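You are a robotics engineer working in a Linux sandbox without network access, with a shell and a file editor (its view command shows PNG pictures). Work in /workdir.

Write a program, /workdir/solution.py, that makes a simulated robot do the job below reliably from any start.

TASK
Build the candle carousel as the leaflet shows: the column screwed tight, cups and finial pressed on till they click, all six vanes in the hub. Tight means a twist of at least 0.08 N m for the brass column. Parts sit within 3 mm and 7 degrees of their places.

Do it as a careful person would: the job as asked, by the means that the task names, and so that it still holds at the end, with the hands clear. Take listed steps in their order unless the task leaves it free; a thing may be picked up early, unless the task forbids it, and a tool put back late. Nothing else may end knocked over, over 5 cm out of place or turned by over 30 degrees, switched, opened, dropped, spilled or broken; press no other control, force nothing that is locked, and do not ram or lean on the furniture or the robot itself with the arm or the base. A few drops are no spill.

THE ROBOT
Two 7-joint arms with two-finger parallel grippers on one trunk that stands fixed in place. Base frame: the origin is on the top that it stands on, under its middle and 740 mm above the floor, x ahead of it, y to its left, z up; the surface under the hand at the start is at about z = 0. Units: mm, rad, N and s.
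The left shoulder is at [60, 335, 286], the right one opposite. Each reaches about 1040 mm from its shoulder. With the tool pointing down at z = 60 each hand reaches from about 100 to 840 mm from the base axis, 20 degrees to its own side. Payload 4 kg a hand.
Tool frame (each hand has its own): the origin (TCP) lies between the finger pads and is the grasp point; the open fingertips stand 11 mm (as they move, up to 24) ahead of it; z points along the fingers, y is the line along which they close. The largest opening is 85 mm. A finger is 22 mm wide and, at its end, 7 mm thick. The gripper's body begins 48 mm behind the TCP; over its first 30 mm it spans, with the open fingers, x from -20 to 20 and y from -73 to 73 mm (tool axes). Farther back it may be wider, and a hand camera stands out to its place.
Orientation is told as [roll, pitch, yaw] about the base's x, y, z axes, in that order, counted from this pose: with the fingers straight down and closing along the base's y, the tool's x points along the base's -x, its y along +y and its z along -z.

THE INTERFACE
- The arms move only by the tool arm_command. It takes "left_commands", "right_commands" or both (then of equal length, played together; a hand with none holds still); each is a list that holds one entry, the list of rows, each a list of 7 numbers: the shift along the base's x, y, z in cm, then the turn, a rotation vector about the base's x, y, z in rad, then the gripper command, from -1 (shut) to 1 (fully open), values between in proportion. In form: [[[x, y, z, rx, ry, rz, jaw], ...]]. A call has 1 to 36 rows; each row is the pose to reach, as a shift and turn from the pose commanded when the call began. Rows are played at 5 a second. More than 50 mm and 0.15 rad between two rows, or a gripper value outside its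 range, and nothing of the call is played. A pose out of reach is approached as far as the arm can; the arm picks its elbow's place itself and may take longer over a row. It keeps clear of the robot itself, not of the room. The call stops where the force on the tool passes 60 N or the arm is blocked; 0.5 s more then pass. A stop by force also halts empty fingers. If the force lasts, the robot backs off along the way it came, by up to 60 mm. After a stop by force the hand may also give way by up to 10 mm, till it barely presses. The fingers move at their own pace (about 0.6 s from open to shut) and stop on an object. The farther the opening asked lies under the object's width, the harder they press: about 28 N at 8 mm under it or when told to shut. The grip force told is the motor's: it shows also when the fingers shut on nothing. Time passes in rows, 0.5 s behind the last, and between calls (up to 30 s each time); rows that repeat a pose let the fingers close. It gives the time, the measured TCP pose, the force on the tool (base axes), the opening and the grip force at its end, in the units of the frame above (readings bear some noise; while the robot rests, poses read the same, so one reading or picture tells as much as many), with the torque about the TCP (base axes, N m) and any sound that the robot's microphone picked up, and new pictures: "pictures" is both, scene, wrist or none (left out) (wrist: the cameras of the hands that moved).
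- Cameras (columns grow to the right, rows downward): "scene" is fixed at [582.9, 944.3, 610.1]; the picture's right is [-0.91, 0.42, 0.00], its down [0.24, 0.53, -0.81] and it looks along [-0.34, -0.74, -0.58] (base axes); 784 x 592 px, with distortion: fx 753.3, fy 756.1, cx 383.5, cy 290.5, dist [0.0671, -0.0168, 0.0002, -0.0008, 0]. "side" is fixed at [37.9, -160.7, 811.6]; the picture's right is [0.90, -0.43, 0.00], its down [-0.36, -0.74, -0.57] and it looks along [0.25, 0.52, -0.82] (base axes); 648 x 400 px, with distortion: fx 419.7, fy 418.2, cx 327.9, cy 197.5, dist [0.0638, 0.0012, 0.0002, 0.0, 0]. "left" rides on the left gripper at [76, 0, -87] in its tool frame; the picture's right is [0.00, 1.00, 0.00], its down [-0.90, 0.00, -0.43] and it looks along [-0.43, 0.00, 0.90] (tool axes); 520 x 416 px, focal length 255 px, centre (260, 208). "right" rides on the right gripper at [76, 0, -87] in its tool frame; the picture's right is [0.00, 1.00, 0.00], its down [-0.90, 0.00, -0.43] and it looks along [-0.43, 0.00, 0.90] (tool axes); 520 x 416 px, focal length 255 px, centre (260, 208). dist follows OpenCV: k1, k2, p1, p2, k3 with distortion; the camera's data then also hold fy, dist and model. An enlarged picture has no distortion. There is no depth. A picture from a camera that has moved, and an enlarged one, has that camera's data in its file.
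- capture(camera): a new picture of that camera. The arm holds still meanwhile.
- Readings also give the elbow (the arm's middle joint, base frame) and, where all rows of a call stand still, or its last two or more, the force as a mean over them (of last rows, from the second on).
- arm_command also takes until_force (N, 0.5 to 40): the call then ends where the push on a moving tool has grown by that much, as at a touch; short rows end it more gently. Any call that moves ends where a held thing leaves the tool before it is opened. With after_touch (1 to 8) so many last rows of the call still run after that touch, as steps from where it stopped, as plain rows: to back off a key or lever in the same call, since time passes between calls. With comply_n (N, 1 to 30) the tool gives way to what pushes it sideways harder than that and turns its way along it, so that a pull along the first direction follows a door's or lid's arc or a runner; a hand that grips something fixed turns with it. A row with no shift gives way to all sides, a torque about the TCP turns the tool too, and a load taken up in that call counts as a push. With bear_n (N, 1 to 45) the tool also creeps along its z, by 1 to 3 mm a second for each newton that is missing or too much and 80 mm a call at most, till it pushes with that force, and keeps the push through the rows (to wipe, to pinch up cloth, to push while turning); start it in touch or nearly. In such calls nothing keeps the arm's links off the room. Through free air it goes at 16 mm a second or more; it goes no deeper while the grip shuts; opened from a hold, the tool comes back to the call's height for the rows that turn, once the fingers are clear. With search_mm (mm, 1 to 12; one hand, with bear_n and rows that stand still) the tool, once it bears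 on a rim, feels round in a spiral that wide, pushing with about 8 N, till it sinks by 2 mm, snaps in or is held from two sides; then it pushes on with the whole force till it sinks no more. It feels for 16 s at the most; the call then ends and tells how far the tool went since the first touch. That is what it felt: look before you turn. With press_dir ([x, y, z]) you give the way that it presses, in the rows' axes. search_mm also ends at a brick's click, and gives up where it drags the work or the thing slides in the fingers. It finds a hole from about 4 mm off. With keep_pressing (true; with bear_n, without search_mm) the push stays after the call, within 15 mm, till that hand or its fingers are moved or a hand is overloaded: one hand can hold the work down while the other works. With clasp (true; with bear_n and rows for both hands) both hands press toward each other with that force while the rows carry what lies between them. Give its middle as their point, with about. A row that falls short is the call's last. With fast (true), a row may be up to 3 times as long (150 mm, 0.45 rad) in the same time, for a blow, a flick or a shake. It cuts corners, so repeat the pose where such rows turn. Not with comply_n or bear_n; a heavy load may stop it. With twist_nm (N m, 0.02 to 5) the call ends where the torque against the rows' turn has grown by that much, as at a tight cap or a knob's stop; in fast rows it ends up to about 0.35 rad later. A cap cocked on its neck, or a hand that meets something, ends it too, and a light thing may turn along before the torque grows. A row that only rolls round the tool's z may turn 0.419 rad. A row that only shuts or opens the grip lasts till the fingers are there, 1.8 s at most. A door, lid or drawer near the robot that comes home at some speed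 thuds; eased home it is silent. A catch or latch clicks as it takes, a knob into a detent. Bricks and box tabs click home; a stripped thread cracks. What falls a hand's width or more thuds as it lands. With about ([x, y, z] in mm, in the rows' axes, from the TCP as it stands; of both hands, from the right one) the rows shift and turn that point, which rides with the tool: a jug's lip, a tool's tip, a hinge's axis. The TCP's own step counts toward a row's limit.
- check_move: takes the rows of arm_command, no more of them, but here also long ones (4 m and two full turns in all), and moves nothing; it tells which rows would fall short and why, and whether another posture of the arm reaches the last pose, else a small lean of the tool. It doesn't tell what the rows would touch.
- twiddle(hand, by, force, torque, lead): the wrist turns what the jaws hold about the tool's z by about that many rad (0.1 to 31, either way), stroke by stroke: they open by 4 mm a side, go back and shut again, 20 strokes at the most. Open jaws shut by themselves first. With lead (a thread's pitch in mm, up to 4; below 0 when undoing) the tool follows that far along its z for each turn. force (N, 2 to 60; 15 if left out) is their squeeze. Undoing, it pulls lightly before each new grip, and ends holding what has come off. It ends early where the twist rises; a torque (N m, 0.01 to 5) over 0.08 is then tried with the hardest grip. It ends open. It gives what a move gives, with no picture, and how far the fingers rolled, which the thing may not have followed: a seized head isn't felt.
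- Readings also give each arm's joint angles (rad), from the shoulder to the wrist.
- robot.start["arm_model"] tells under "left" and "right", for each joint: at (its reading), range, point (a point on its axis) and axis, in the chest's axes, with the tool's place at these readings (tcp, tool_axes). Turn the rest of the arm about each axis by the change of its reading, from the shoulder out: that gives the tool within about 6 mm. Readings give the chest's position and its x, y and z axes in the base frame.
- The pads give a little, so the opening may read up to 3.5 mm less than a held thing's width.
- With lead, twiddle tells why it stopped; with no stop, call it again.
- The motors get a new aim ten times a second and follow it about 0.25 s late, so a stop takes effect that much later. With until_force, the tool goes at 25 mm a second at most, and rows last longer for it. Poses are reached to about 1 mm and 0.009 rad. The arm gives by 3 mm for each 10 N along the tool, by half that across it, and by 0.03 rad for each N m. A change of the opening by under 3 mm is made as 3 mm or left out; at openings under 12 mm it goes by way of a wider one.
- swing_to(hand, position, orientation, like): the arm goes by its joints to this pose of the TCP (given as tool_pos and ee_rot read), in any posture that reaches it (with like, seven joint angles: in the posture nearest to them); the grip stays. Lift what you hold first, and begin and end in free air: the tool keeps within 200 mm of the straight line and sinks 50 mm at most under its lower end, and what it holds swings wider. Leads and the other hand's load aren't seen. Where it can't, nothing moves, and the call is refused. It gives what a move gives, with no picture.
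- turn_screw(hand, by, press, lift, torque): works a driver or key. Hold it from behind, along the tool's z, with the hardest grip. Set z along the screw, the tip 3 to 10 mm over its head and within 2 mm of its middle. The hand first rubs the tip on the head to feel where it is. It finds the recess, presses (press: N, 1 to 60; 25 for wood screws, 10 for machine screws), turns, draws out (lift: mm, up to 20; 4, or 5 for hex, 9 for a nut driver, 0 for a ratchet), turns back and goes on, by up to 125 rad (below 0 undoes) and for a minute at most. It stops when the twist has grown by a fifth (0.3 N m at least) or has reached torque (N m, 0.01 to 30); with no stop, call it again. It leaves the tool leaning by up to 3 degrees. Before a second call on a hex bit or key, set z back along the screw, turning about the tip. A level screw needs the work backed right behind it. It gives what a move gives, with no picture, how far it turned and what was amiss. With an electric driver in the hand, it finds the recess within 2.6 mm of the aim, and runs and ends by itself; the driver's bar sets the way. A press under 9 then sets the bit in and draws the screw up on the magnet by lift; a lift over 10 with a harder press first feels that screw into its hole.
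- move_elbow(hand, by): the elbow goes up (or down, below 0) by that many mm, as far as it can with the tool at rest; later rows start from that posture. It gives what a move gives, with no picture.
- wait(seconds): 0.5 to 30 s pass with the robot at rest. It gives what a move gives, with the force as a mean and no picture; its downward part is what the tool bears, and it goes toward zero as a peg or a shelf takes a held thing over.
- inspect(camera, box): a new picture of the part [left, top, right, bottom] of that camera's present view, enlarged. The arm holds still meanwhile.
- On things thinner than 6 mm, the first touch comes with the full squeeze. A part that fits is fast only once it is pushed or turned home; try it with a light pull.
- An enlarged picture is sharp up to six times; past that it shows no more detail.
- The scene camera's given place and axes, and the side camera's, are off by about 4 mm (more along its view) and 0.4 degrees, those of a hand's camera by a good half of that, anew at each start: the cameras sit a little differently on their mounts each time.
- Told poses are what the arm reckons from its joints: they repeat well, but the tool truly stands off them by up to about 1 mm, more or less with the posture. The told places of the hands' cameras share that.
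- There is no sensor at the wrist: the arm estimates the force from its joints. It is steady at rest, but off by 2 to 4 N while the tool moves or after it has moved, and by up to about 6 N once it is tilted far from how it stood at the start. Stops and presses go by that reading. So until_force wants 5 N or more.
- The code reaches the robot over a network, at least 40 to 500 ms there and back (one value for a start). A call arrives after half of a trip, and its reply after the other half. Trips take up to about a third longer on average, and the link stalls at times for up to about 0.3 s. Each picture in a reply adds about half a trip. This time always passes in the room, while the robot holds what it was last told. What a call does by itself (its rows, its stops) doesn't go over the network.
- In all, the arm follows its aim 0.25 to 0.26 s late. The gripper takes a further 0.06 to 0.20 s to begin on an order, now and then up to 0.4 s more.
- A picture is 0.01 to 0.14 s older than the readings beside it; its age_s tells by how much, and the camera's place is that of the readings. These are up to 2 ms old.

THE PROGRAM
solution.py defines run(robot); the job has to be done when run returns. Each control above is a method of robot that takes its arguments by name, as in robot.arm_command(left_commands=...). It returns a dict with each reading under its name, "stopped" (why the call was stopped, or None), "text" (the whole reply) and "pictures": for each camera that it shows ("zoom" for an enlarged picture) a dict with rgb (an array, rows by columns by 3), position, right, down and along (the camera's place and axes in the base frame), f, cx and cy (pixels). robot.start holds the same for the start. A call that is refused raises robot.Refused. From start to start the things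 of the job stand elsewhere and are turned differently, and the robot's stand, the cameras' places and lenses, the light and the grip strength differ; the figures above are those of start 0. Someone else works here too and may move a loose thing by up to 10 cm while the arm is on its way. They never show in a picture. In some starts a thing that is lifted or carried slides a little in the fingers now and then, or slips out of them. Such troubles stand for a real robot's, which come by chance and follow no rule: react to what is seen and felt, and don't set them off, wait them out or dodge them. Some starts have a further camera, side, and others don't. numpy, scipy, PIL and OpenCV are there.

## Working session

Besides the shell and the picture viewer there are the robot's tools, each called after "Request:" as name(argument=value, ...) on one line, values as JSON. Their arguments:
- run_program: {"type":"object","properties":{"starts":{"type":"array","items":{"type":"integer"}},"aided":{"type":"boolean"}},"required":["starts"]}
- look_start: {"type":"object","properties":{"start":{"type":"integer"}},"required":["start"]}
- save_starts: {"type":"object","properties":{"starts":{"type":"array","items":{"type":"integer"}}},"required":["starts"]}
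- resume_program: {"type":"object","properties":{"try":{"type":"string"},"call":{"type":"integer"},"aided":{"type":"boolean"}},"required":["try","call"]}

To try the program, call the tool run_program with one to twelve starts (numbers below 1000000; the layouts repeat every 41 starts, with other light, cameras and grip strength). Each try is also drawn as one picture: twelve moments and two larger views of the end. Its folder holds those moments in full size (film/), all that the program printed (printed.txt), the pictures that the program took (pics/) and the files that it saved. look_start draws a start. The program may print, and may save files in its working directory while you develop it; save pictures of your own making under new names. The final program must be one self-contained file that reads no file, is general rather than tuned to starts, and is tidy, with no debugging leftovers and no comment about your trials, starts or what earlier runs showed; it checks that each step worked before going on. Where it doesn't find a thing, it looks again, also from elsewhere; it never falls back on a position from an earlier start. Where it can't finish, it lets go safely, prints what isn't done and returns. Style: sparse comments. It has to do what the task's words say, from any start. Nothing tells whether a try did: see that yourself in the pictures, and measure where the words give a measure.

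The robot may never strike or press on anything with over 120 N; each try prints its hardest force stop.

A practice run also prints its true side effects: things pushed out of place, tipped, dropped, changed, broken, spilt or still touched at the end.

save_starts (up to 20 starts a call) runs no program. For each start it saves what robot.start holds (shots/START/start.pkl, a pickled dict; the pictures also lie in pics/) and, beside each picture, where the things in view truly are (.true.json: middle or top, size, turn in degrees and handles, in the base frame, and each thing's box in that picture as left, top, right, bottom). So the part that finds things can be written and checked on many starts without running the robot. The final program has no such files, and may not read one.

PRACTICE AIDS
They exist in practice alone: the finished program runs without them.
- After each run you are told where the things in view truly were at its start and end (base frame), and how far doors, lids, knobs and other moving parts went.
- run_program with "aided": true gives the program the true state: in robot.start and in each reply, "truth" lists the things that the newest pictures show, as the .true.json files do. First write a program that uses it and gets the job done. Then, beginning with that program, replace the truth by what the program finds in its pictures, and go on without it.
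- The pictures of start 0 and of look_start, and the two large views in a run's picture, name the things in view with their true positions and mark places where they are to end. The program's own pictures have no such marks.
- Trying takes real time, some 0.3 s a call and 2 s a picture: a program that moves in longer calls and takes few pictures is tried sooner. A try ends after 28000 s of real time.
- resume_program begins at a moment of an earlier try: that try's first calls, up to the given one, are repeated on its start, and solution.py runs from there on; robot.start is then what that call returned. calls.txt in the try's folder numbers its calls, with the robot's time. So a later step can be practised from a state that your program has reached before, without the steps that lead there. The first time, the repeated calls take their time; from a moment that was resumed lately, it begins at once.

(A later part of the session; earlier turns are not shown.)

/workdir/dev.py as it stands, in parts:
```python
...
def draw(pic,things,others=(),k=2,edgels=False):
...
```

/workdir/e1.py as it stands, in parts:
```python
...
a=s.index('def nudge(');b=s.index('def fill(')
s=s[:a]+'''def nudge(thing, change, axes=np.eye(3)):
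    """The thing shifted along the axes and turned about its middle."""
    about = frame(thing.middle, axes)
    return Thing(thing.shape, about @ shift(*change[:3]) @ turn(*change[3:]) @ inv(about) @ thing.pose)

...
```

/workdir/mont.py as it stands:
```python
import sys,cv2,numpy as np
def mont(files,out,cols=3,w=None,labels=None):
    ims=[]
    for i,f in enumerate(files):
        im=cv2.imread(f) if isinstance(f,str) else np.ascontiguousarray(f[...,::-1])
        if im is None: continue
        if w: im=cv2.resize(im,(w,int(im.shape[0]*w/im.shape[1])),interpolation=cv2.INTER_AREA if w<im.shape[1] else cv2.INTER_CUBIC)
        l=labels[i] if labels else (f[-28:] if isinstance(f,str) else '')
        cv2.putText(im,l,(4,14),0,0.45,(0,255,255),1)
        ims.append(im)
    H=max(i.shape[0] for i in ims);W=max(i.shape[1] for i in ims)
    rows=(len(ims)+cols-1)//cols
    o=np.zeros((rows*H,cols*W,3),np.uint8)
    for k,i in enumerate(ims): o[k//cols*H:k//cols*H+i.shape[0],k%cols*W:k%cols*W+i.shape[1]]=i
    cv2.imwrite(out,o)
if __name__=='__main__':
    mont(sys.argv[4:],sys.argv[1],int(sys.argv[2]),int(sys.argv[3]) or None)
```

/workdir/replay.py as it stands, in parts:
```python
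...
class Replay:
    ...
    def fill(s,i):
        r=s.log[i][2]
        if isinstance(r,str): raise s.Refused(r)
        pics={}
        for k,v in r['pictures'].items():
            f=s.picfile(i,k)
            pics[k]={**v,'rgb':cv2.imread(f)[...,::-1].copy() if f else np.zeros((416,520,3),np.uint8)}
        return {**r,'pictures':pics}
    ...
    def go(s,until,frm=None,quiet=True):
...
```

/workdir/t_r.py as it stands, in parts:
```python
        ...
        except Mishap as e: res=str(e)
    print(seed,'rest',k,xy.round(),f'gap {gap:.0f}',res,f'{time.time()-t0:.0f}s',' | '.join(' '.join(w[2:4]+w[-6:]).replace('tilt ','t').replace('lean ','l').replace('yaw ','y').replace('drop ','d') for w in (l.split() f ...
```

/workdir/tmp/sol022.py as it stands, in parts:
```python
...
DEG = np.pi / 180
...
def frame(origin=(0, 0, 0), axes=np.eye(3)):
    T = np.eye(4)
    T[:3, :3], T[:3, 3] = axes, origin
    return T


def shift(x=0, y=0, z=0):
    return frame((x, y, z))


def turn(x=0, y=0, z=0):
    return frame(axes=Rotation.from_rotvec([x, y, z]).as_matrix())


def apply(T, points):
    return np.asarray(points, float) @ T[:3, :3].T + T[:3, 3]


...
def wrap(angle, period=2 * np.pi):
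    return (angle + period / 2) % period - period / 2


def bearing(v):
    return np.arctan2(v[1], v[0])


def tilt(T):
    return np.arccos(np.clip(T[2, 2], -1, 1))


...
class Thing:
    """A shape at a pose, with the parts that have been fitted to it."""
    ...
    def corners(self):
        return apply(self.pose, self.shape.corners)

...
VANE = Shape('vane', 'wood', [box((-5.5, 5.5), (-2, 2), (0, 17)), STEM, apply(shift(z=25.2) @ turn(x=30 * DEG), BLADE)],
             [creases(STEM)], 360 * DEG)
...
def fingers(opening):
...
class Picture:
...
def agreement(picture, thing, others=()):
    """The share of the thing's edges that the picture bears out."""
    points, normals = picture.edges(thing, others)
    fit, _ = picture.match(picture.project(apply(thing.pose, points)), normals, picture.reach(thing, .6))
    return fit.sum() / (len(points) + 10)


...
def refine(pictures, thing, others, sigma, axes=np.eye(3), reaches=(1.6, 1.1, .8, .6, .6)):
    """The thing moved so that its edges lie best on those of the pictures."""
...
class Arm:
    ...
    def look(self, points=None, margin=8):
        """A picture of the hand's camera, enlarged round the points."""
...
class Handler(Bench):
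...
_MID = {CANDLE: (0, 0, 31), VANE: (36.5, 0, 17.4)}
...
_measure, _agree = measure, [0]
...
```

```bash
cd /workdir && for a in "4 751 808" "27 835 890"; do set -- $a; awk -v a=$2 -v b=$3 '{n=substr($1,2)+0} n>=a&&n<=b' runs/022_start$1/log.txt | grep -v "advance\|heard\|move_elbow\|confirm base\|view \|check_move" | cut -c1-170; echo; done; cat > /tmp/b.py <<'EOF'
exec(open('/workdir/replay.py').read())
ims=[]
for run,n in (('022_start4',803),('022_start27',883)):
    R=Replay(run);job=R.go(n+1,max(k for k in R.states if k<n-1)) if 0 else None
    for i in range(n-3,n+1):
        nm,kw,r=R.log[i]
        if nm=='inspect':
            ims.append(R.fill(i)['pictures']['zoom']['rgb']);print(i,kw,r[kw['camera']+'_tool_pos'],np.array(r[kw['camera']+'_ee_rot'])/DEG,r['left_opening'],r['right_opening'],[(t['centre'],t['yaw'],t.get('tilt')) for t in r.get('truth',[]) if 'vane' in t['name'] and t['centre'][2]>170])
mont(ims,'/workdir/tmp/a.png',2,600)
EOF
python /tmp/b.py 2>&1 | cut -c1-250
```

```text
[751 1183s] MISHAP the vane slipped out of the fingers
[751 1183s] LOOK_OVER
[762 1193s]   reject vane 0.11 at [118.1  33.6  24.1] err [ 3.1 21.6 17.1] tilt 2.0/40 yaw -40/-13.0
[772 1199s]   STRAY vane 0.57 bottom 1.7 up [-0.3 -0.6  0.8] at [114.6  12.3   8.7] err [-0.4  0.3  1.7] tilt 38.8/40 yaw -13/-13.0
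[772 1199s] RESCUE vane
[775 1209s] PICK left vane [144.4 217.   23.3] tilt 133 lean 37 yaw 68
[782 1225s]   confirm vane 0.68 at [173.4 192.7  11.6] err [0.4 0.7 0.6] tilt 133.3/133 yaw -23/-22.0
[791 1238s]   got 10.8
[791 1238s] HAND_OVER   
[803 1252s] MISHAP the vane lies askew in the fingers
[803 1252s] PUT_ASIDE 
[807 1258s] PUT vane [420.  420.   15.7] tilt 96 drop 0.0 lean 0

[835 1226s]   MEET 0.64 [215.4 103.6 219.3] slants 46 47 shifted [0. 0. 0.] at [244.   77.4 203.9] err [ 0.  -0.6 -0.1] tilt 45.1/43 yaw -71/-70.0
[847 1242s]   load vane 0.59 moved [-0.3 -0.  -0.1] at [376.1 234.4 203.6] err [ 0.1 -0.6  0.6] tilt 2.5/2 yaw 34/34.0 op 4.2
[847 1242s]   confirm hub 0.48 at [313.8 231.1 157. ] err [ 0.8 -0.9  0. ] tilt 0.8/0 yaw -90/153.0
[851 1251s] stopped arm_command stopped in row 13 (left hand): the force on the tool changed by as much as was asked; the 
[851 1251s]   feel off [-0.1  0.1  4.8]
[855 1258s]   confirm vane 0.53 at [364.3 257.4 164.5] err [0.3 0.4 5.5] tilt 0.4/4 yaw 28/27.0
[855 1258s] RESCUE vane
[858 1263s] PICK right vane [ 18.3 152.    3. ] tilt 90 lean 7 yaw -61
[862 1268s]   confirm vane 0.61 at [ 52.2 129.9  10.2] err [ 0.2 -1.1  0.2] tilt 89.9/90 yaw -62/-63.0
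[868 1278s]   feel off [0.  0.3 1.1]
[871 1281s]   got 15.6
[871 1281s] HAND_OVER   
[883 1298s] MISHAP the vane lies askew in the fingers
[883 1298s] PUT_ASIDE 
[887 1308s] PUT vane [140.  210.   13.8] tilt 90 drop -0.0 lean 0

Traceback (most recent call last):
  File "/tmp/b.py", line 8, in <module>
    ims.append(R.fill(i)['pictures']['zoom']['rgb']);print(i,kw,r[kw['camera']+'_tool_pos'],np.array(r[kw['camera']+'_ee_rot'])/DEG,r['left_opening'],r['right_opening'],[(t['centre'],t['yaw'],t.get('tilt')) for t in r.get('truth',[]) if 'vane' in t['
                                                                ~^^^^^^^^^^^^^^^^^^^^^^^^^^
KeyError: 'left_tool_pos'
```

```bash
cd /workdir && cat > /tmp/b.py <<'EOF'
exec(open('/workdir/replay.py').read())
ims=[]
for run,n in (('022_start4',803),('022_start27',883)):
    R=Replay(run);job=R.go(n+1,max(k for k in R.states if k<n-1))
    a,kw,(pose,q)=[x for x in _agree[1:] if x[0][1].shape is VANE][-1]
    print(q,pose[:3,3],Thing(VANE,pose).middle,tilt(pose)/DEG)
    for i in range(n-1,n+1):
        nm,kw,r=R.log[i]
        if nm=='inspect':
            arm=getattr(job,kw['camera']);im=R.fill(i)['pictures']['zoom']
            print(i,kw,[(t['centre'],t['yaw'],t.get('tilt')) for t in r.get('truth',[]) if 'vane' in t['name'] and t['centre'][2]>170])
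            ims.append(im['rgb'])
    ims.append(draw(a[0],[Thing(VANE,pose)],(),1))
mont(ims,'/workdir/tmp/a.png',3,520)
EOF
python /tmp/b.py 2>&1 | cut -c1-250
```

```text
0.2934571353434266 [240.9 156.6 207.9] [238.8 117.2 216.3] 48.39197117906906
802 {'camera': 'left', 'box': [40, 119, 316, 340]} [([237.0, 119.0, 214.0], -75.0, 49)]
803 {'camera': 'right', 'box': [155, 158, 365, 326]} [([237.0, 119.0, 214.0], -75.0, 49)]
0.3435114490380739 [241.8 116.9 187.5] [256.7  82.6 202.8] 37.085215685951724
882 {'camera': 'right', 'box': [95, 128, 387, 362]} [([256.0, 83.0, 204.0], -83.0, 44)]
883 {'camera': 'left', 'box': [119, 56, 403, 283]} [([256.0, 83.0, 204.0], -83.0, 44)]
```

View /workdir/tmp/a.png

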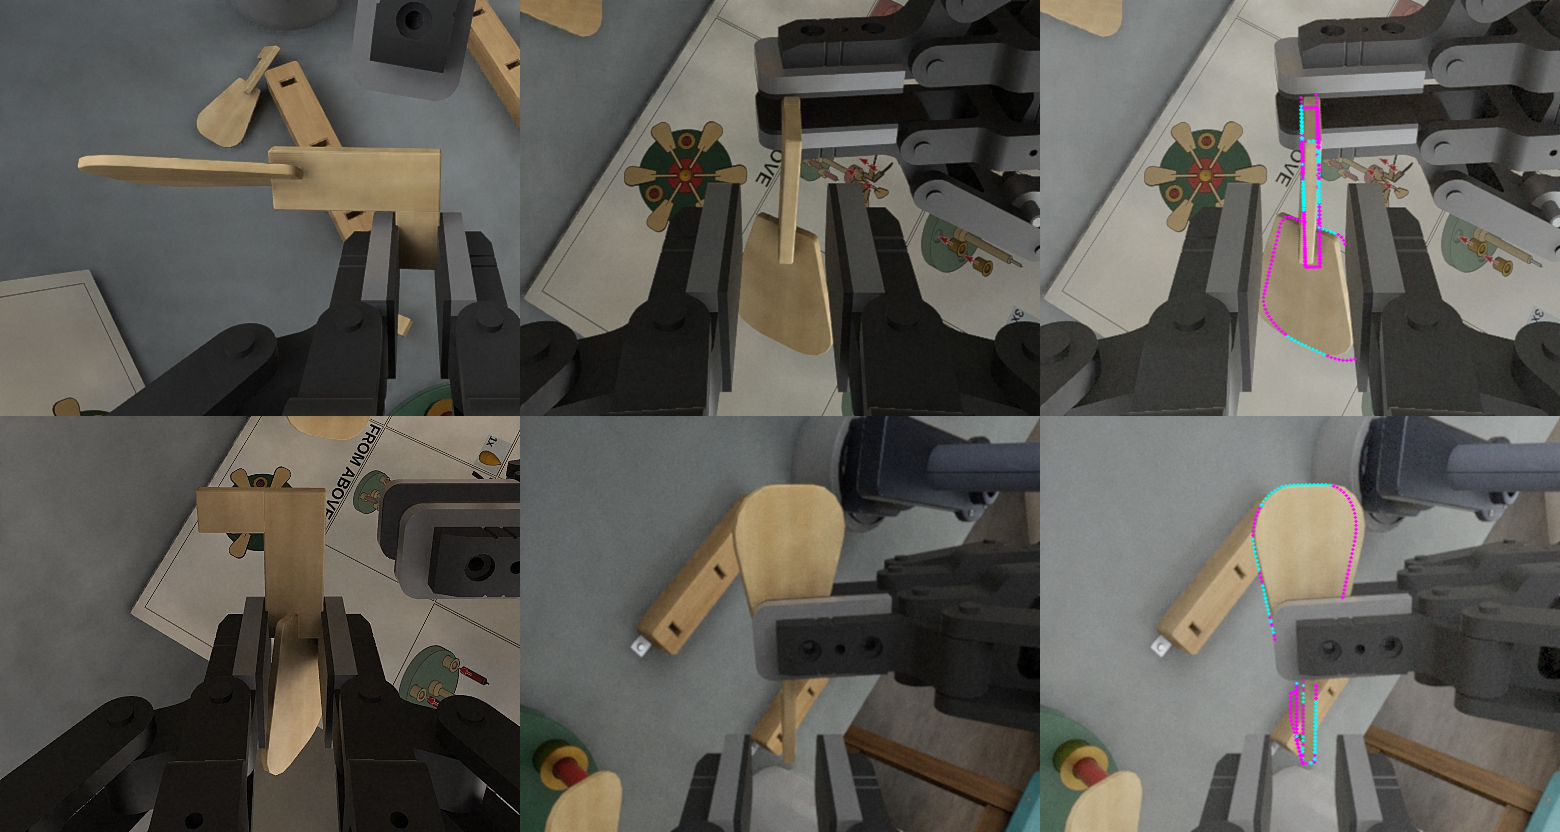

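```bash
cd /workdir && cat > /tmp/b.py <<'EOF'
exec(open('/workdir/replay.py').read())
import copy
cases=[]
old=Handler.measure_between
def mb(s,giver,taker):
    i=_R.r.i
    held=giver.held()[0]
    P=[arm.look(held.corners(),20) for arm in (giver,taker)]
    tr=[t for t in _R.truth if 'vane' in t['name']];tr=min(tr,key=lambda t:norm(held.middle-t['centre']))
    cases.append((run,_R.n,held.pose,giver.pose,taker.pose,giver.opening,taker.opening,[(p.rgb.astype(np.uint8),p.eye,p.axes,p.focal,p.centre) for p in P],tr))
    raise Halt
Handler.measure_between=mb
for run in ('022_start4','022_start22','022_start9','022_start27'):
    R=Replay(run)
    for l in open(f'runs/{run}/log.txt'):
        if 'HAND_OVER' in l:
            n=int(l[1:].split()[0]);k=len(cases)
            R.go(n+70,max(k for k in R.states if k<=n));print(run,n,len(cases)-k,flush=True)
pickle.dump(cases,open('/workdir/tmp/meet_cases.pkl','wb'))
EOF
timeout 570 python /tmp/b.py 2>&1 | cut -c1-250
```

```text
022_start4 791 1
022_start4 853 1
022_start4 910 1
022_start4 1049 1
022_start4 1101 1
022_start22 900 1
022_start22 957 1
022_start22 1009 1
022_start9 1469 1
022_start9 1537 1
022_start27 724 1
022_start27 814 1
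022_start27 871 1
022_start27 929 1
```

```bash
cd /workdir && cat > t_m.py <<'EOF'
"""handover measuring on recorded cases"""
exec(open('/workdir/replay.py').read())
measure=_measure
cases=pickle.load(open('/workdir/tmp/meet_cases.pkl','rb'))
def pics(c):
    out=[]
    for rgb,eye,axes,focal,centre in c[7]:
        p=Picture({'rgb':rgb,'f':focal[0],'cx':centre[0]+.5,'cy':centre[1]+.5},frame(eye,axes));out.append(p)
    g=Thing(fingers(round(c[5])),c[3]);t=Thing(fingers(round(c[6])),c[4])
    out[0].cover=[g];out[1].cover=[t,g]
    return out
def report(c,pose,*q):
    tr=c[8];m=apply(pose,_MID[VANE])
    return f"{m-tr['centre']} t{tilt(pose)/DEG-tr['tilt']:+.0f} y{wrap(bearing(pose[:3,0])-tr['yaw']*DEG)/DEG:+.0f} "+' '.join(f'{v:.2f}' for v in q)
EOF
cat > /tmp/b.py <<'EOF'
exec(open('/workdir/t_m.py').read())
for c in cases:
    own,facing=P=pics(c);held=Thing(VANE,c[2]);G=c[3];t0=time.time()
    pads=G@shift(z=19)
    starts=[pads@shift(x)@turn(a,b)@inv(pads)@held.pose for x,a,b in product((0,-5,5),(0,-.17,.17),(0,-.17,.17,-.35,.35))]
    fits=[refine([own],Thing(VANE,p),(),(2,2,2,.1,.1,.1),reaches=(3,2,1.4,1,.7)) for p in starts]
    fits.sort(key=lambda f:-agreement(own,f))
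    print(c[0][4:],c[1],'prior',report(c,held.pose),'| own',report(c,fits[0].pose,agreement(own,fits[0])),end=' | ')
    res=[]
    dist=[]
    for f in fits:
        if all(abs(f.corners()-d.corners()).max()>1.5 for d in dist): dist.append(f)
    for f in dist[:6]:
        pose,q=measure(facing,f,(),(6,6,0,0,0,0),(2,2,1,.03,.03,.03),facing.axes)
        res.append((q+agreement(own,f),pose,q,agreement(own,f)))
    b=max(res,key=lambda r:r[0]);print(report(c,*b[1:]),f'{time.time()-t0:.0f}s',flush=True)
EOF
timeout 570 python /tmp/b.py 2>&1 | cut -c1-250
```

```text
start4 803 prior [ 0.4 -0.  -1.1] t-0 y+2  | own [ 0.4 -0.4 -0.1] t+0 y+0 0.74 | [ 0.6 -0.9  0.6] t-1 y+0 0.64 0.74 1s
start4 865 prior [ 0.2 -0.5 -1.5] t+2 y-1  | own [-2.  -0.7  1.8] t+7 y+2 0.58 | [ 0.2 -0.4  0.5] t+1 y-0 0.63 0.51 1s
start4 925 prior [-0.7  0.8  1.2] t-1 y-0  | own [-1.   0.6  0.3] t+1 y-1 0.60 | [-0.5  1.  -0.2] t+0 y-1 0.72 0.60 1s
start4 1113 prior [-1.4 -0.5 -1.2] t+0 y-0  | own [ 0.4  0.4 -0.3] t-2 y+1 0.68 | [ 0.3 -0.5 -0.2] t-0 y+0 0.69 0.68 1s
start4 1113 prior [-1.4 -0.5 -1.2] t+0 y-0  | own [ 0.4  0.4 -0.3] t-2 y+1 0.68 | [ 0.3 -0.5 -0.2] t-0 y+0 0.69 0.68 1s
start22 913 prior [ 1.4  0.7 -2.2] t+0 y+0  | own [ 0.3 -0.1 -0.9] t+0 y-2 0.56 | [-0.2  0.7 -0.8] t+0 y-1 0.55 0.56 1s
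start22 970 prior [ 0.9  0.3 -1.4] t-0 y+0  | own [-0.  -0.3 -0.1] t-1 y-0 0.52 | [ 0.4  0.3 -0.4] t+0 y+0 0.70 0.52 1s
start22 1021 prior [ 3.  -0.7 -3.1] t+2 y+3  | own [-2.8 -0.4  2.9] t-4 y-5 0.46 | [ 0.7 -0.2 -0.1] t-1 y-0 0.60 0.46 1s
start9 1491 prior [-0.3 -0.3  0.7] t+0 y-0  | own [ 0.2 -0.4  0.8] t+0 y+0 0.80 | [ 0.  -0.6  0.4] t-1 y+0 0.70 0.80 1s
start9 1549 prior [-0.7 -0.2 -1.7] t+0 y-0  | own [-0.4  0.7  0.6] t+0 y-0 0.74 | [-0.2  0.  -0.1] t-0 y-1 0.77 0.74 2s
start27 737 prior [-1.1  0.3 -0.1] t+0 y-0  | own [-1.2  0.2  0.1] t+1 y-1 0.62 | [-0.7  0.2 -0.6] t+1 y-0 0.56 0.62 1s
start27 826 prior [-0.7 -1.  -0.8] t+1 y-1  | own [ 0.3 -0.7 -0.6] t-6 y-1 0.54 | [ 0.  -0.5 -0.1] t+2 y-0 0.62 0.52 1s
start27 883 prior [ 0.8 -0.1 -1.4] t+1 y+0  | own [-0.4 -0.9 -0.1] t-1 y+0 0.59 | [-0.2 -0.7  0.5] t+0 y+1 0.52 0.59 1s
start27 939 prior [ 1.3 -1.1 -1.5] t-1 y+1  | own [ 0.2 -1.2 -0.7] t+1 y-2 0.55 | [-0.6 -0.4  0.2] t+0 y-1 0.55 0.55 1s
```

```bash
cd /workdir && cat > /tmp/b.py <<'EOF'
exec(open('/workdir/t_m.py').read())
rnd=np.random.default_rng(1)
for c in cases:
  for trial in range(2):
    own,facing=P=pics(c);held=Thing(VANE,c[2]);G=c[3];t0=time.time()
    pads=G@shift(z=19)
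    if trial: held=Thing(VANE,pads@shift(rnd.normal(0,3),0,rnd.normal(0,3))@turn(0,rnd.normal(0,.2))@inv(pads)@held.pose)
    starts=[pads@shift(x)@turn(a,b)@inv(pads)@held.pose for x,a,b in product((0,-5,5),(0,-.17,.17),(0,-.17,.17,-.35,.35))]
    fits=[refine([own],Thing(VANE,p),(),(2,2,2,.1,.1,.1),reaches=(3,2,1.4,1,.7)) for p in starts]
    fits=[(*measure(facing,f,(),(6,6,0,0,0,0),(2,2,1,.03,.03,.03),facing.axes),agreement(own,f)) for f in fits]
    b=max(fits,key=lambda f:f[1]+f[2])
    print(c[0][4:],c[1],'prior',report(c,held.pose),'|',report(c,*b),f'{time.time()-t0:.0f}s',flush=True)
EOF
timeout 570 python /tmp/b.py 2>&1 | cut -c1-250
```

```text
start4 803 prior [ 0.4 -0.  -1.1] t-0 y+2  | [ 0.6 -0.9  0.6] t-1 y+0 0.64 0.74 2s
start4 803 prior [-1.3 -0.5 -1.5] t-4 y+2  | [ 0.7 -1.   0.6] t+0 y+0 0.53 0.73 2s
start4 865 prior [ 0.2 -0.5 -1.5] t+2 y-1  | [ 0.2 -0.4  0.5] t+1 y-0 0.63 0.51 2s
start4 865 prior [-4.8 -0.5 -0.5] t+7 y-1  | [-0.9  0.6  1. ] t+1 y+0 0.63 0.63 2s
start4 925 prior [-0.7  0.8  1.2] t-1 y-0  | [-0.3  0.8 -0. ] t+1 y-0 0.74 0.58 2s
start4 925 prior [2.3 1.6 0.5] t+3 y-0  | [-0.3  0.9 -0. ] t+0 y-0 0.75 0.59 2s
start4 1113 prior [-1.4 -0.5 -1.2] t+0 y-0  | [ 0.3 -0.5 -0.2] t-0 y+0 0.69 0.68 2s
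start4 1113 prior [-0.8 -0.3  0.1] t-6 y-1  | [ 0.5 -0.4 -0.3] t-0 y+0 0.69 0.66 2s
start4 1113 prior [-1.4 -0.5 -1.2] t+0 y-0  | [ 0.3 -0.5 -0.2] t-0 y+0 0.69 0.68 2s
start4 1113 prior [-0.7 -0.3 -3.2] t+6 y+1  | [ 1.  -0.4 -0.7] t-0 y+0 0.71 0.66 2s
start22 913 prior [ 1.4  0.7 -2.2] t+0 y+0  | [-0.2  0.5 -1. ] t-0 y-1 0.59 0.56 2s
start22 913 prior [ 0.9  2.5 -1.9] t+0 y-2  | [-0.1  0.5 -1.1] t-1 y-1 0.61 0.55 2s
start22 970 prior [ 0.9  0.3 -1.4] t-0 y+0  | [ 0.4  0.3 -0.4] t+0 y+0 0.70 0.52 2s
start22 970 prior [ 0.9 -2.2 -1.2] t-0 y+0  | [-0.1  0.3 -0.6] t+0 y-1 0.63 0.48 2s
start22 1021 prior [ 3.  -0.7 -3.1] t+2 y+3  | [ 0.7 -0.2 -0.1] t-1 y-0 0.60 0.46 2s
start22 1021 prior [ 8.6  0.1 -6.9] t+14 y+5  | [ 3.5 -0.4  4.9] t+4 y+1 0.56 0.51 2s
start9 1491 prior [-0.3 -0.3  0.7] t+0 y-0  | [ 0.  -0.6  0.4] t-1 y+0 0.70 0.80 2s
start9 1491 prior [ 8.3  2.8 -2.5] t+2 y-0  | [11.2 -2.9 -7.4] t-3 y+0 0.56 0.34 2s
start9 1549 prior [-0.7 -0.2 -1.7] t+0 y-0  | [-0.2  0.  -0.1] t-0 y-1 0.77 0.74 3s
start9 1549 prior [-0.5  0.6 -2.7] t-2 y-0  | [-0.2  0.1 -0. ] t+0 y-1 0.80 0.71 3s
start27 737 prior [-1.1  0.3 -0.1] t+0 y-0  | [-0.7  0.2 -0.6] t+1 y-0 0.56 0.62 2s
start27 737 prior [-8.3 -2.1 -1.8] t-4 y-0  | [-1.2  0.1  0.3] t+6 y-1 0.35 0.60 2s
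start27 826 prior [-0.7 -1.  -0.8] t+1 y-1  | [ 0.  -0.5 -0.1] t+2 y-0 0.62 0.52 2s
start27 826 prior [-3.2  4.8 -1.9] t+1 y-6  | [ 0.1 -0.6 -0.1] t+2 y-0 0.63 0.49 1s
start27 883 prior [ 0.8 -0.1 -1.4] t+1 y+0  | [-0.2 -0.7  0.5] t+0 y+1 0.52 0.59 2s
start27 883 prior [-2.4 -2.3  2.1] t+1 y+1  | [-1.6  0.  -0.3] t+2 y+1 0.48 0.50 2s
start27 939 prior [ 1.3 -1.1 -1.5] t-1 y+1  | [-0.5 -0.4 -0.3] t-1 y-1 0.72 0.54 2s
start27 939 prior [-1.6 -0.8  1.3] t-1 y-5  | [-0.7 -0.4 -0.3] t+0 y-1 0.71 0.54 2s
```

```bash
cd /workdir && awk -v a=945 -v b=1060 '{n=substr($1,2)+0} n>=a&&n<=b' runs/022_start4/log.txt | grep -v "advance\|heard\|confirm base" | cut -c1-200 | uniq -c -f3 | head -70
```

```text
      1 [946 1478s]   feel off [ 0.4 -0.2  1.3]
      1 [949 1481s]   confirm vane 0.70 at [326.9 302.8 161.4] err [-0.1 -0.2  1.4] tilt 2.8/3 yaw 93/92.0
      2 [949 1481s] RESCUE vane
      4 [950 1481s] check_move left hand would fall short: row 8 (row 8: the arm would meet the robot's body; short by 27.0 mm and 0.0 rad; another posture of the arm reaches the la
      1 [954 1481s] check_move left hand would fall short: row 9 (row 9: the arm would meet the robot's body; short by 27.0 mm and 0.0 rad; another posture of the arm reaches the la
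      1 [955 1481s] check_move left hand would fall short: row 8 (row 8: the arm would meet the robot's body; short by 27.0 mm and 0.0 rad; another posture of the arm reaches the la
      2 [956 1481s] check_move left hand would fall short: row 9 (row 9: the arm would meet the robot's body; short by 27.0 mm and 0.0 rad; another posture of the arm reaches the la
      4 [961 1493s] check_move right hand would fall short: row 7 (row 7: the arm would meet the robot's body; short by 30.0 mm and 0.0 rad; another posture of the arm reaches the l
      1 [965 1493s] check_move right hand would fall short: row 8 (row 8: the arm would meet the robot's body; short by 30.0 mm and 0.0 rad; another posture of the arm reaches the l
      1 [966 1493s] check_move right hand would fall short: row 6 (row 6: the arm would meet the robot's body; short by 30.0 mm and 0.0 rad; another posture of the arm reaches the l
      2 [967 1493s] check_move right hand would fall short: row 8 (row 8: the arm would meet the robot's body; short by 30.0 mm and 0.0 rad; another posture of the arm reaches the l
      2 [969 1493s] check_move left hand would fall short: row 16, 17, 18 (row 16: the arm would meet the robot's body; short by 17.0 mm and 0.0 rad; no clear posture reaches the la
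      1 [971 1493s] check_move left hand would fall short: row 17, 18, 19 (row 17: the arm would meet the robot's body; short by 17.0 mm and 0.0 rad; no clear posture reaches the la
      1 [972 1493s] check_move left hand would fall short: row 16, 17, 18 (row 16: the arm would meet the robot's body; short by 17.0 mm and 0.0 rad; no clear posture reaches the la
      1 [973 1493s] check_move left hand would fall short: row 17, 18, 19 (row 17: the arm would meet the robot's body; short by 17.0 mm and 0.0 rad; no clear posture reaches the la
      1 [974 1493s] check_move left hand would fall short: row 15, 16, 17, 18, 19 (row 15: the arm would meet the robot's body; short by 12.0 mm and 0.349 rad; no clear posture reac
      1 [975 1493s] check_move left hand would fall short: row 17, 18, 19 (row 17: the arm would meet the robot's body; short by 17.0 mm and 0.0 rad; no clear posture reaches the la
      1 [976 1493s] check_move left hand would fall short: row 16, 17, 18, 19, 20 (row 16: the arm would meet the robot's body; short by 77.0 mm and 0.035 rad; no clear posture reac
      2 [977 1493s] check_move right hand would fall short: row 5, 6, 7, 8 (row 5: the arm would meet the robot's body; short by 8.0 mm and 0.035 rad; no clear posture reaches the l
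      2 [979 1493s] check_move right hand would fall short: row 6, 7, 8 (row 6: the arm would meet the robot's body; short by 20.0 mm and 0.0 rad; no clear posture reaches the last 
      1 [981 1493s] check_move right hand would fall short: row 5, 6, 7, 8 (row 5: the arm would meet the robot's body; short by 11.0 mm and 0.035 rad; no clear posture reaches the 
      2 [982 1493s] check_move right hand would fall short: row 6, 7, 8 (row 6: the arm would meet the robot's body; short by 20.0 mm and 0.0 rad; no clear posture reaches the last 
      1 [984 1493s] check_move right hand would fall short: row 6, 7, 8, 9 (row 6: the arm would meet the robot's body; short by 12.0 mm and 0.035 rad; no clear posture reaches the 
      8 [985 1493s] check_move right hand would fall short: row 7 (row 7: the arm would meet the robot's body; short by 21.0 mm and 0.0 rad; another posture of the arm reaches the l
      1 [998 1518s]   move_elbow left [122.9, 179.1, 673.0]
      1 [999 1522s]   feel off [0.4 0.3 0.1]
      1 [1000 1525s] stopped arm_command stopped in row 13 (left hand): the force on the tool changed by as much as was asked; the 
      1 [1000 1525s]   feel off [-25.9   8.2   2.3]
      1 [1001 1527s] LOOK_OVER
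      1 [1003 1537s]   swing_to left [142.1, 368.9, 697.0]
      1 [1009 1543s]   view right [138.5  20.9 255. ]
      1 [1015 1547s]   view right [137.9 -79.8 255.4]
      1 [1022 1553s]   STRAY vane 0.56 bottom 1.1 up [-0.2 -0.7  0.7] at [134.9   1.9   8.3] err [-0.1 -0.1  1.3] tilt 48.2/47 yaw -20/-20.0
      1 [1022 1553s] RESCUE vane
      8 [1023 1553s] check_move right hand would fall short: row 6 (row 6: the arm would meet the robot's body; short by 34.0 mm and 0.0 rad; no clear posture reaches the last pose f
      1 [1033 1565s] PICK left vane [94.9  2.6  2.5] tilt 48 lean 42 yaw 148
      1 [1038 1579s]   move_elbow left [57.9, -9.2, 534.9]
      1 [1039 1579s]   confirm vane 0.64 at [134.7   1.7   7.6] err [-0.3 -0.3  0.6] tilt 47.0/47 yaw -20/-20.0
      1 [1049 1593s]   got 15.6
      1 [1049 1593s] HAND_OVER   
      1 [1049 1593s] MISHAP the hands could not meet
      1 [1049 1593s] PUT_ASIDE 
      1 [1050 1593s] PUT vane [385.  455.   26.6] tilt 90 drop 0.0 lean 0
      1 [1050 1593s] NO ROUTE left [116.5  -5.9  54.4]
      1 [1053 1627s]   move_elbow left [78.9, 446.1, 690.0]
      1 [1057 1638s]   move_elbow left [227.9, 450.1, 652.9]
      1 [1058 1641s]   feel off [-0.2  0.2  0.1]
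      1 [1060 1643s] LOOK_OVER
```

```bash
cd /workdir && for a in "9 315 385" "9 545 585" "27 129 275"; do set -- $a; awk -v a=$2 -v b=$3 '{n=substr($1,2)+0} n>=a&&n<=b' runs/022_start$1/log.txt | grep -v "advance\|move_elbow\|confirm base\|view \|check_move" | cut -c1-150; echo; done
```

```text
[317 549s]   got 26.8
[317 549s] PUT cup [315. 350.  12.] tilt 0 drop -0.0 lean 45
[325 565s]   feel off [ 0.1 -0.   1.4]
[336 582s]   confirm cup 0.87 at [313.8 350.5  12. ] err [-0.2  0.5  0. ] tilt 0.0/0 yaw -0/16.0
[338 582s] PICK left cup [313.8 350.5  -0. ] tilt 0 lean 10 yaw 180
[343 592s]   reject cup 0.06 at [313.8 350.5  12. ] err [  6.8  70.5 -15. ] tilt 0.0/0 yaw -0/-66.0
[343 592s] MISHAP the cup is not where it was
[350 600s]   confirm cup 0.81 at [398.7 321.6  12. ] err [-0.3 -0.4 -0. ] tilt 0.0/0 yaw 0/15.0
[352 600s] PICK left cup [398.7 321.6  -0. ] tilt 0 lean 10 yaw -180
[357 611s]   confirm cup 0.87 at [397.6 321.8  12. ] err [-1.4 -0.2  0. ] tilt 0.0/0 yaw 0/15.0
[369 631s]   load cup 0.68 moved [-0.3 -0.  -0.1] at [267.9 189.3  77.4] err [0.9 1.3 0.4] tilt 0.1/0 yaw -133/-118.0 op 26.8
[373 640s]   feel off [0.4 0.1 0.3]
[376 642s]   confirm cup 0.85 at [269.7 191.   28.1] err [1.7 1.  0.1] tilt 1.2/0 yaw -133/-118.0
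[376 642s] PRESS cup
[382 654s] heard snap
[385 656s] PICK left candle [521.8 389.    5. ] tilt 0 lean 0 yaw -170

[551 872s]   load finial 0.74 moved [-0.1 -0.1 -0.1] at [315.8 223.  219.8] err [-0.2  0.  -0.2] tilt 0.2/0 yaw -44/-154.0 op 20.0
[551 872s]   confirm hub 0.71 at [316.3 223.6 157. ] err [-0.7  0.6 -0. ] tilt 0.5/0 yaw -84/156.0
[558 883s] stopped arm_command stopped in row 7 (left hand): the force on the tool changed by as much as was asked; the c
[558 883s]   feel off [ 0.5 -0.3  4.7]
[560 885s] MISHAP the finial did not go in
[564 887s]   load finial 0.75 moved [-0.  0. -0.] at [317.  223.9 220. ] err [0.  0.9 0. ] tilt 0.4/1 yaw -44/-154.0 op 20.0
[564 887s]   confirm hub 0.70 at [316.4 223.9 157. ] err [-0.6  0.9 -0. ] tilt 0.5/0 yaw -84/156.0
[571 898s]   feel off [ 0.2  0.1 -0.3]
[574 900s]   confirm finial 0.80 at [316.3 223.6 183. ] err [-0.7  0.6 -0. ] tilt 0.4/1 yaw -44/-154.0
[574 900s] PRESS finial
[579 906s] heard snap
[584 913s] PICK right vane [ 63.6 240.7   8. ] tilt 2 lean 22 yaw -45

[129 282s] DROP cup at [384.  347.7  64.6]
[130 285s] MISHAP the cup slipped out of the fingers
[138 295s]   reject cup 0.18 at [408.2 367.3  12. ] err [0.2 0.3 0. ] tilt 0.0/82 yaw 0/-132.0
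[149 303s]   STRAY cup 0.51 bottom 0.8 up [-0.1  1.   0.1] at [408.5 368.2  13.3] err [0.5 1.2 1.3] tilt 82.5/82 yaw 108/-132.0
[151 303s] PICK left cup [447.6 406.1  -0. ] tilt 0 lean 10 yaw -170
[156 317s]   reject cup 0.08 at [447.6 406.1  12. ] err [39.6 39.1 -0. ] tilt 0.0/82 yaw -0/-132.0
[156 317s] MISHAP the cup is not where it was
[164 327s]   confirm cup 0.81 at [463.2 337.3  12. ] err [0.2 1.3 0. ] tilt 0.0/0 yaw -0/-115.0
[166 327s] PICK left cup [463.1 337.3  -0. ] tilt 0 lean 10 yaw 180
[171 337s]   confirm cup 0.88 at [462.4 335.4  12. ] err [-0.6 -0.6  0. ] tilt 0.0/0 yaw -0/-115.0
[184 353s]   load cup 0.75 moved [-0.1  0.  -0. ] at [364.  210.8  77.5] err [-0.  -0.2  0.5] tilt 0.4/0 yaw -22/-136.0 op 27.7
[190 362s]   feel off [0.2 0.3 0.7]
[193 365s]   confirm cup 0.87 at [364.2 211.4  28.4] err [-0.8  0.4  0.4] tilt 0.4/0 yaw -22/-136.0
[193 365s] PRESS cup
[203 382s] heard snap
[206 383s] PICK left cup [473.8 478.2  -0. ] tilt 0 lean 10 yaw -160
[212 392s]   confirm cup 0.89 at [473.3 474.9  12. ] err [-0.7 -0.1 -0. ] tilt 0.0/0 yaw -0/-144.0
[226 410s]   load cup 0.74 moved [-0.2  0.1 -0. ] at [304.6 287.1  77.1] err [-0.4  0.1  0.1] tilt 0.2/0 yaw 68/-76.0 op 27.0
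[233 421s] stopped arm_command stopped in row 6 (left hand): the force on the tool changed by as much as was asked; the c
[233 421s]   feel off [ 0.8 -0.2  0.9]
[236 424s]   confirm cup 0.88 at [305.9 287.6  28.6] err [-0.1 -0.4  0.6] tilt 0.2/0 yaw 68/-76.0
[236 424s] PRESS cup
[246 440s] heard snap
[247 441s] RELAY cup  
[256 441s] PICK left cup [397.3 364.4  10.9] tilt 83 lean 22 yaw -162
[262 451s]   confirm cup 0.84 at [408.  366.4  12.4] err [-0.  -0.6  0.4] tilt 82.4/82 yaw 107/-132.0
[269 461s] stopped arm_command stopped in row 7 (left hand): the force on the tool changed by as much as was asked; the c
[269 461s]   feel off [0.2 0.1 0.8]
[272 464s]   got 27.7
[272 464s] PUT cup [420.  420.   14.4] tilt 15 drop 0.0 lean 45
```

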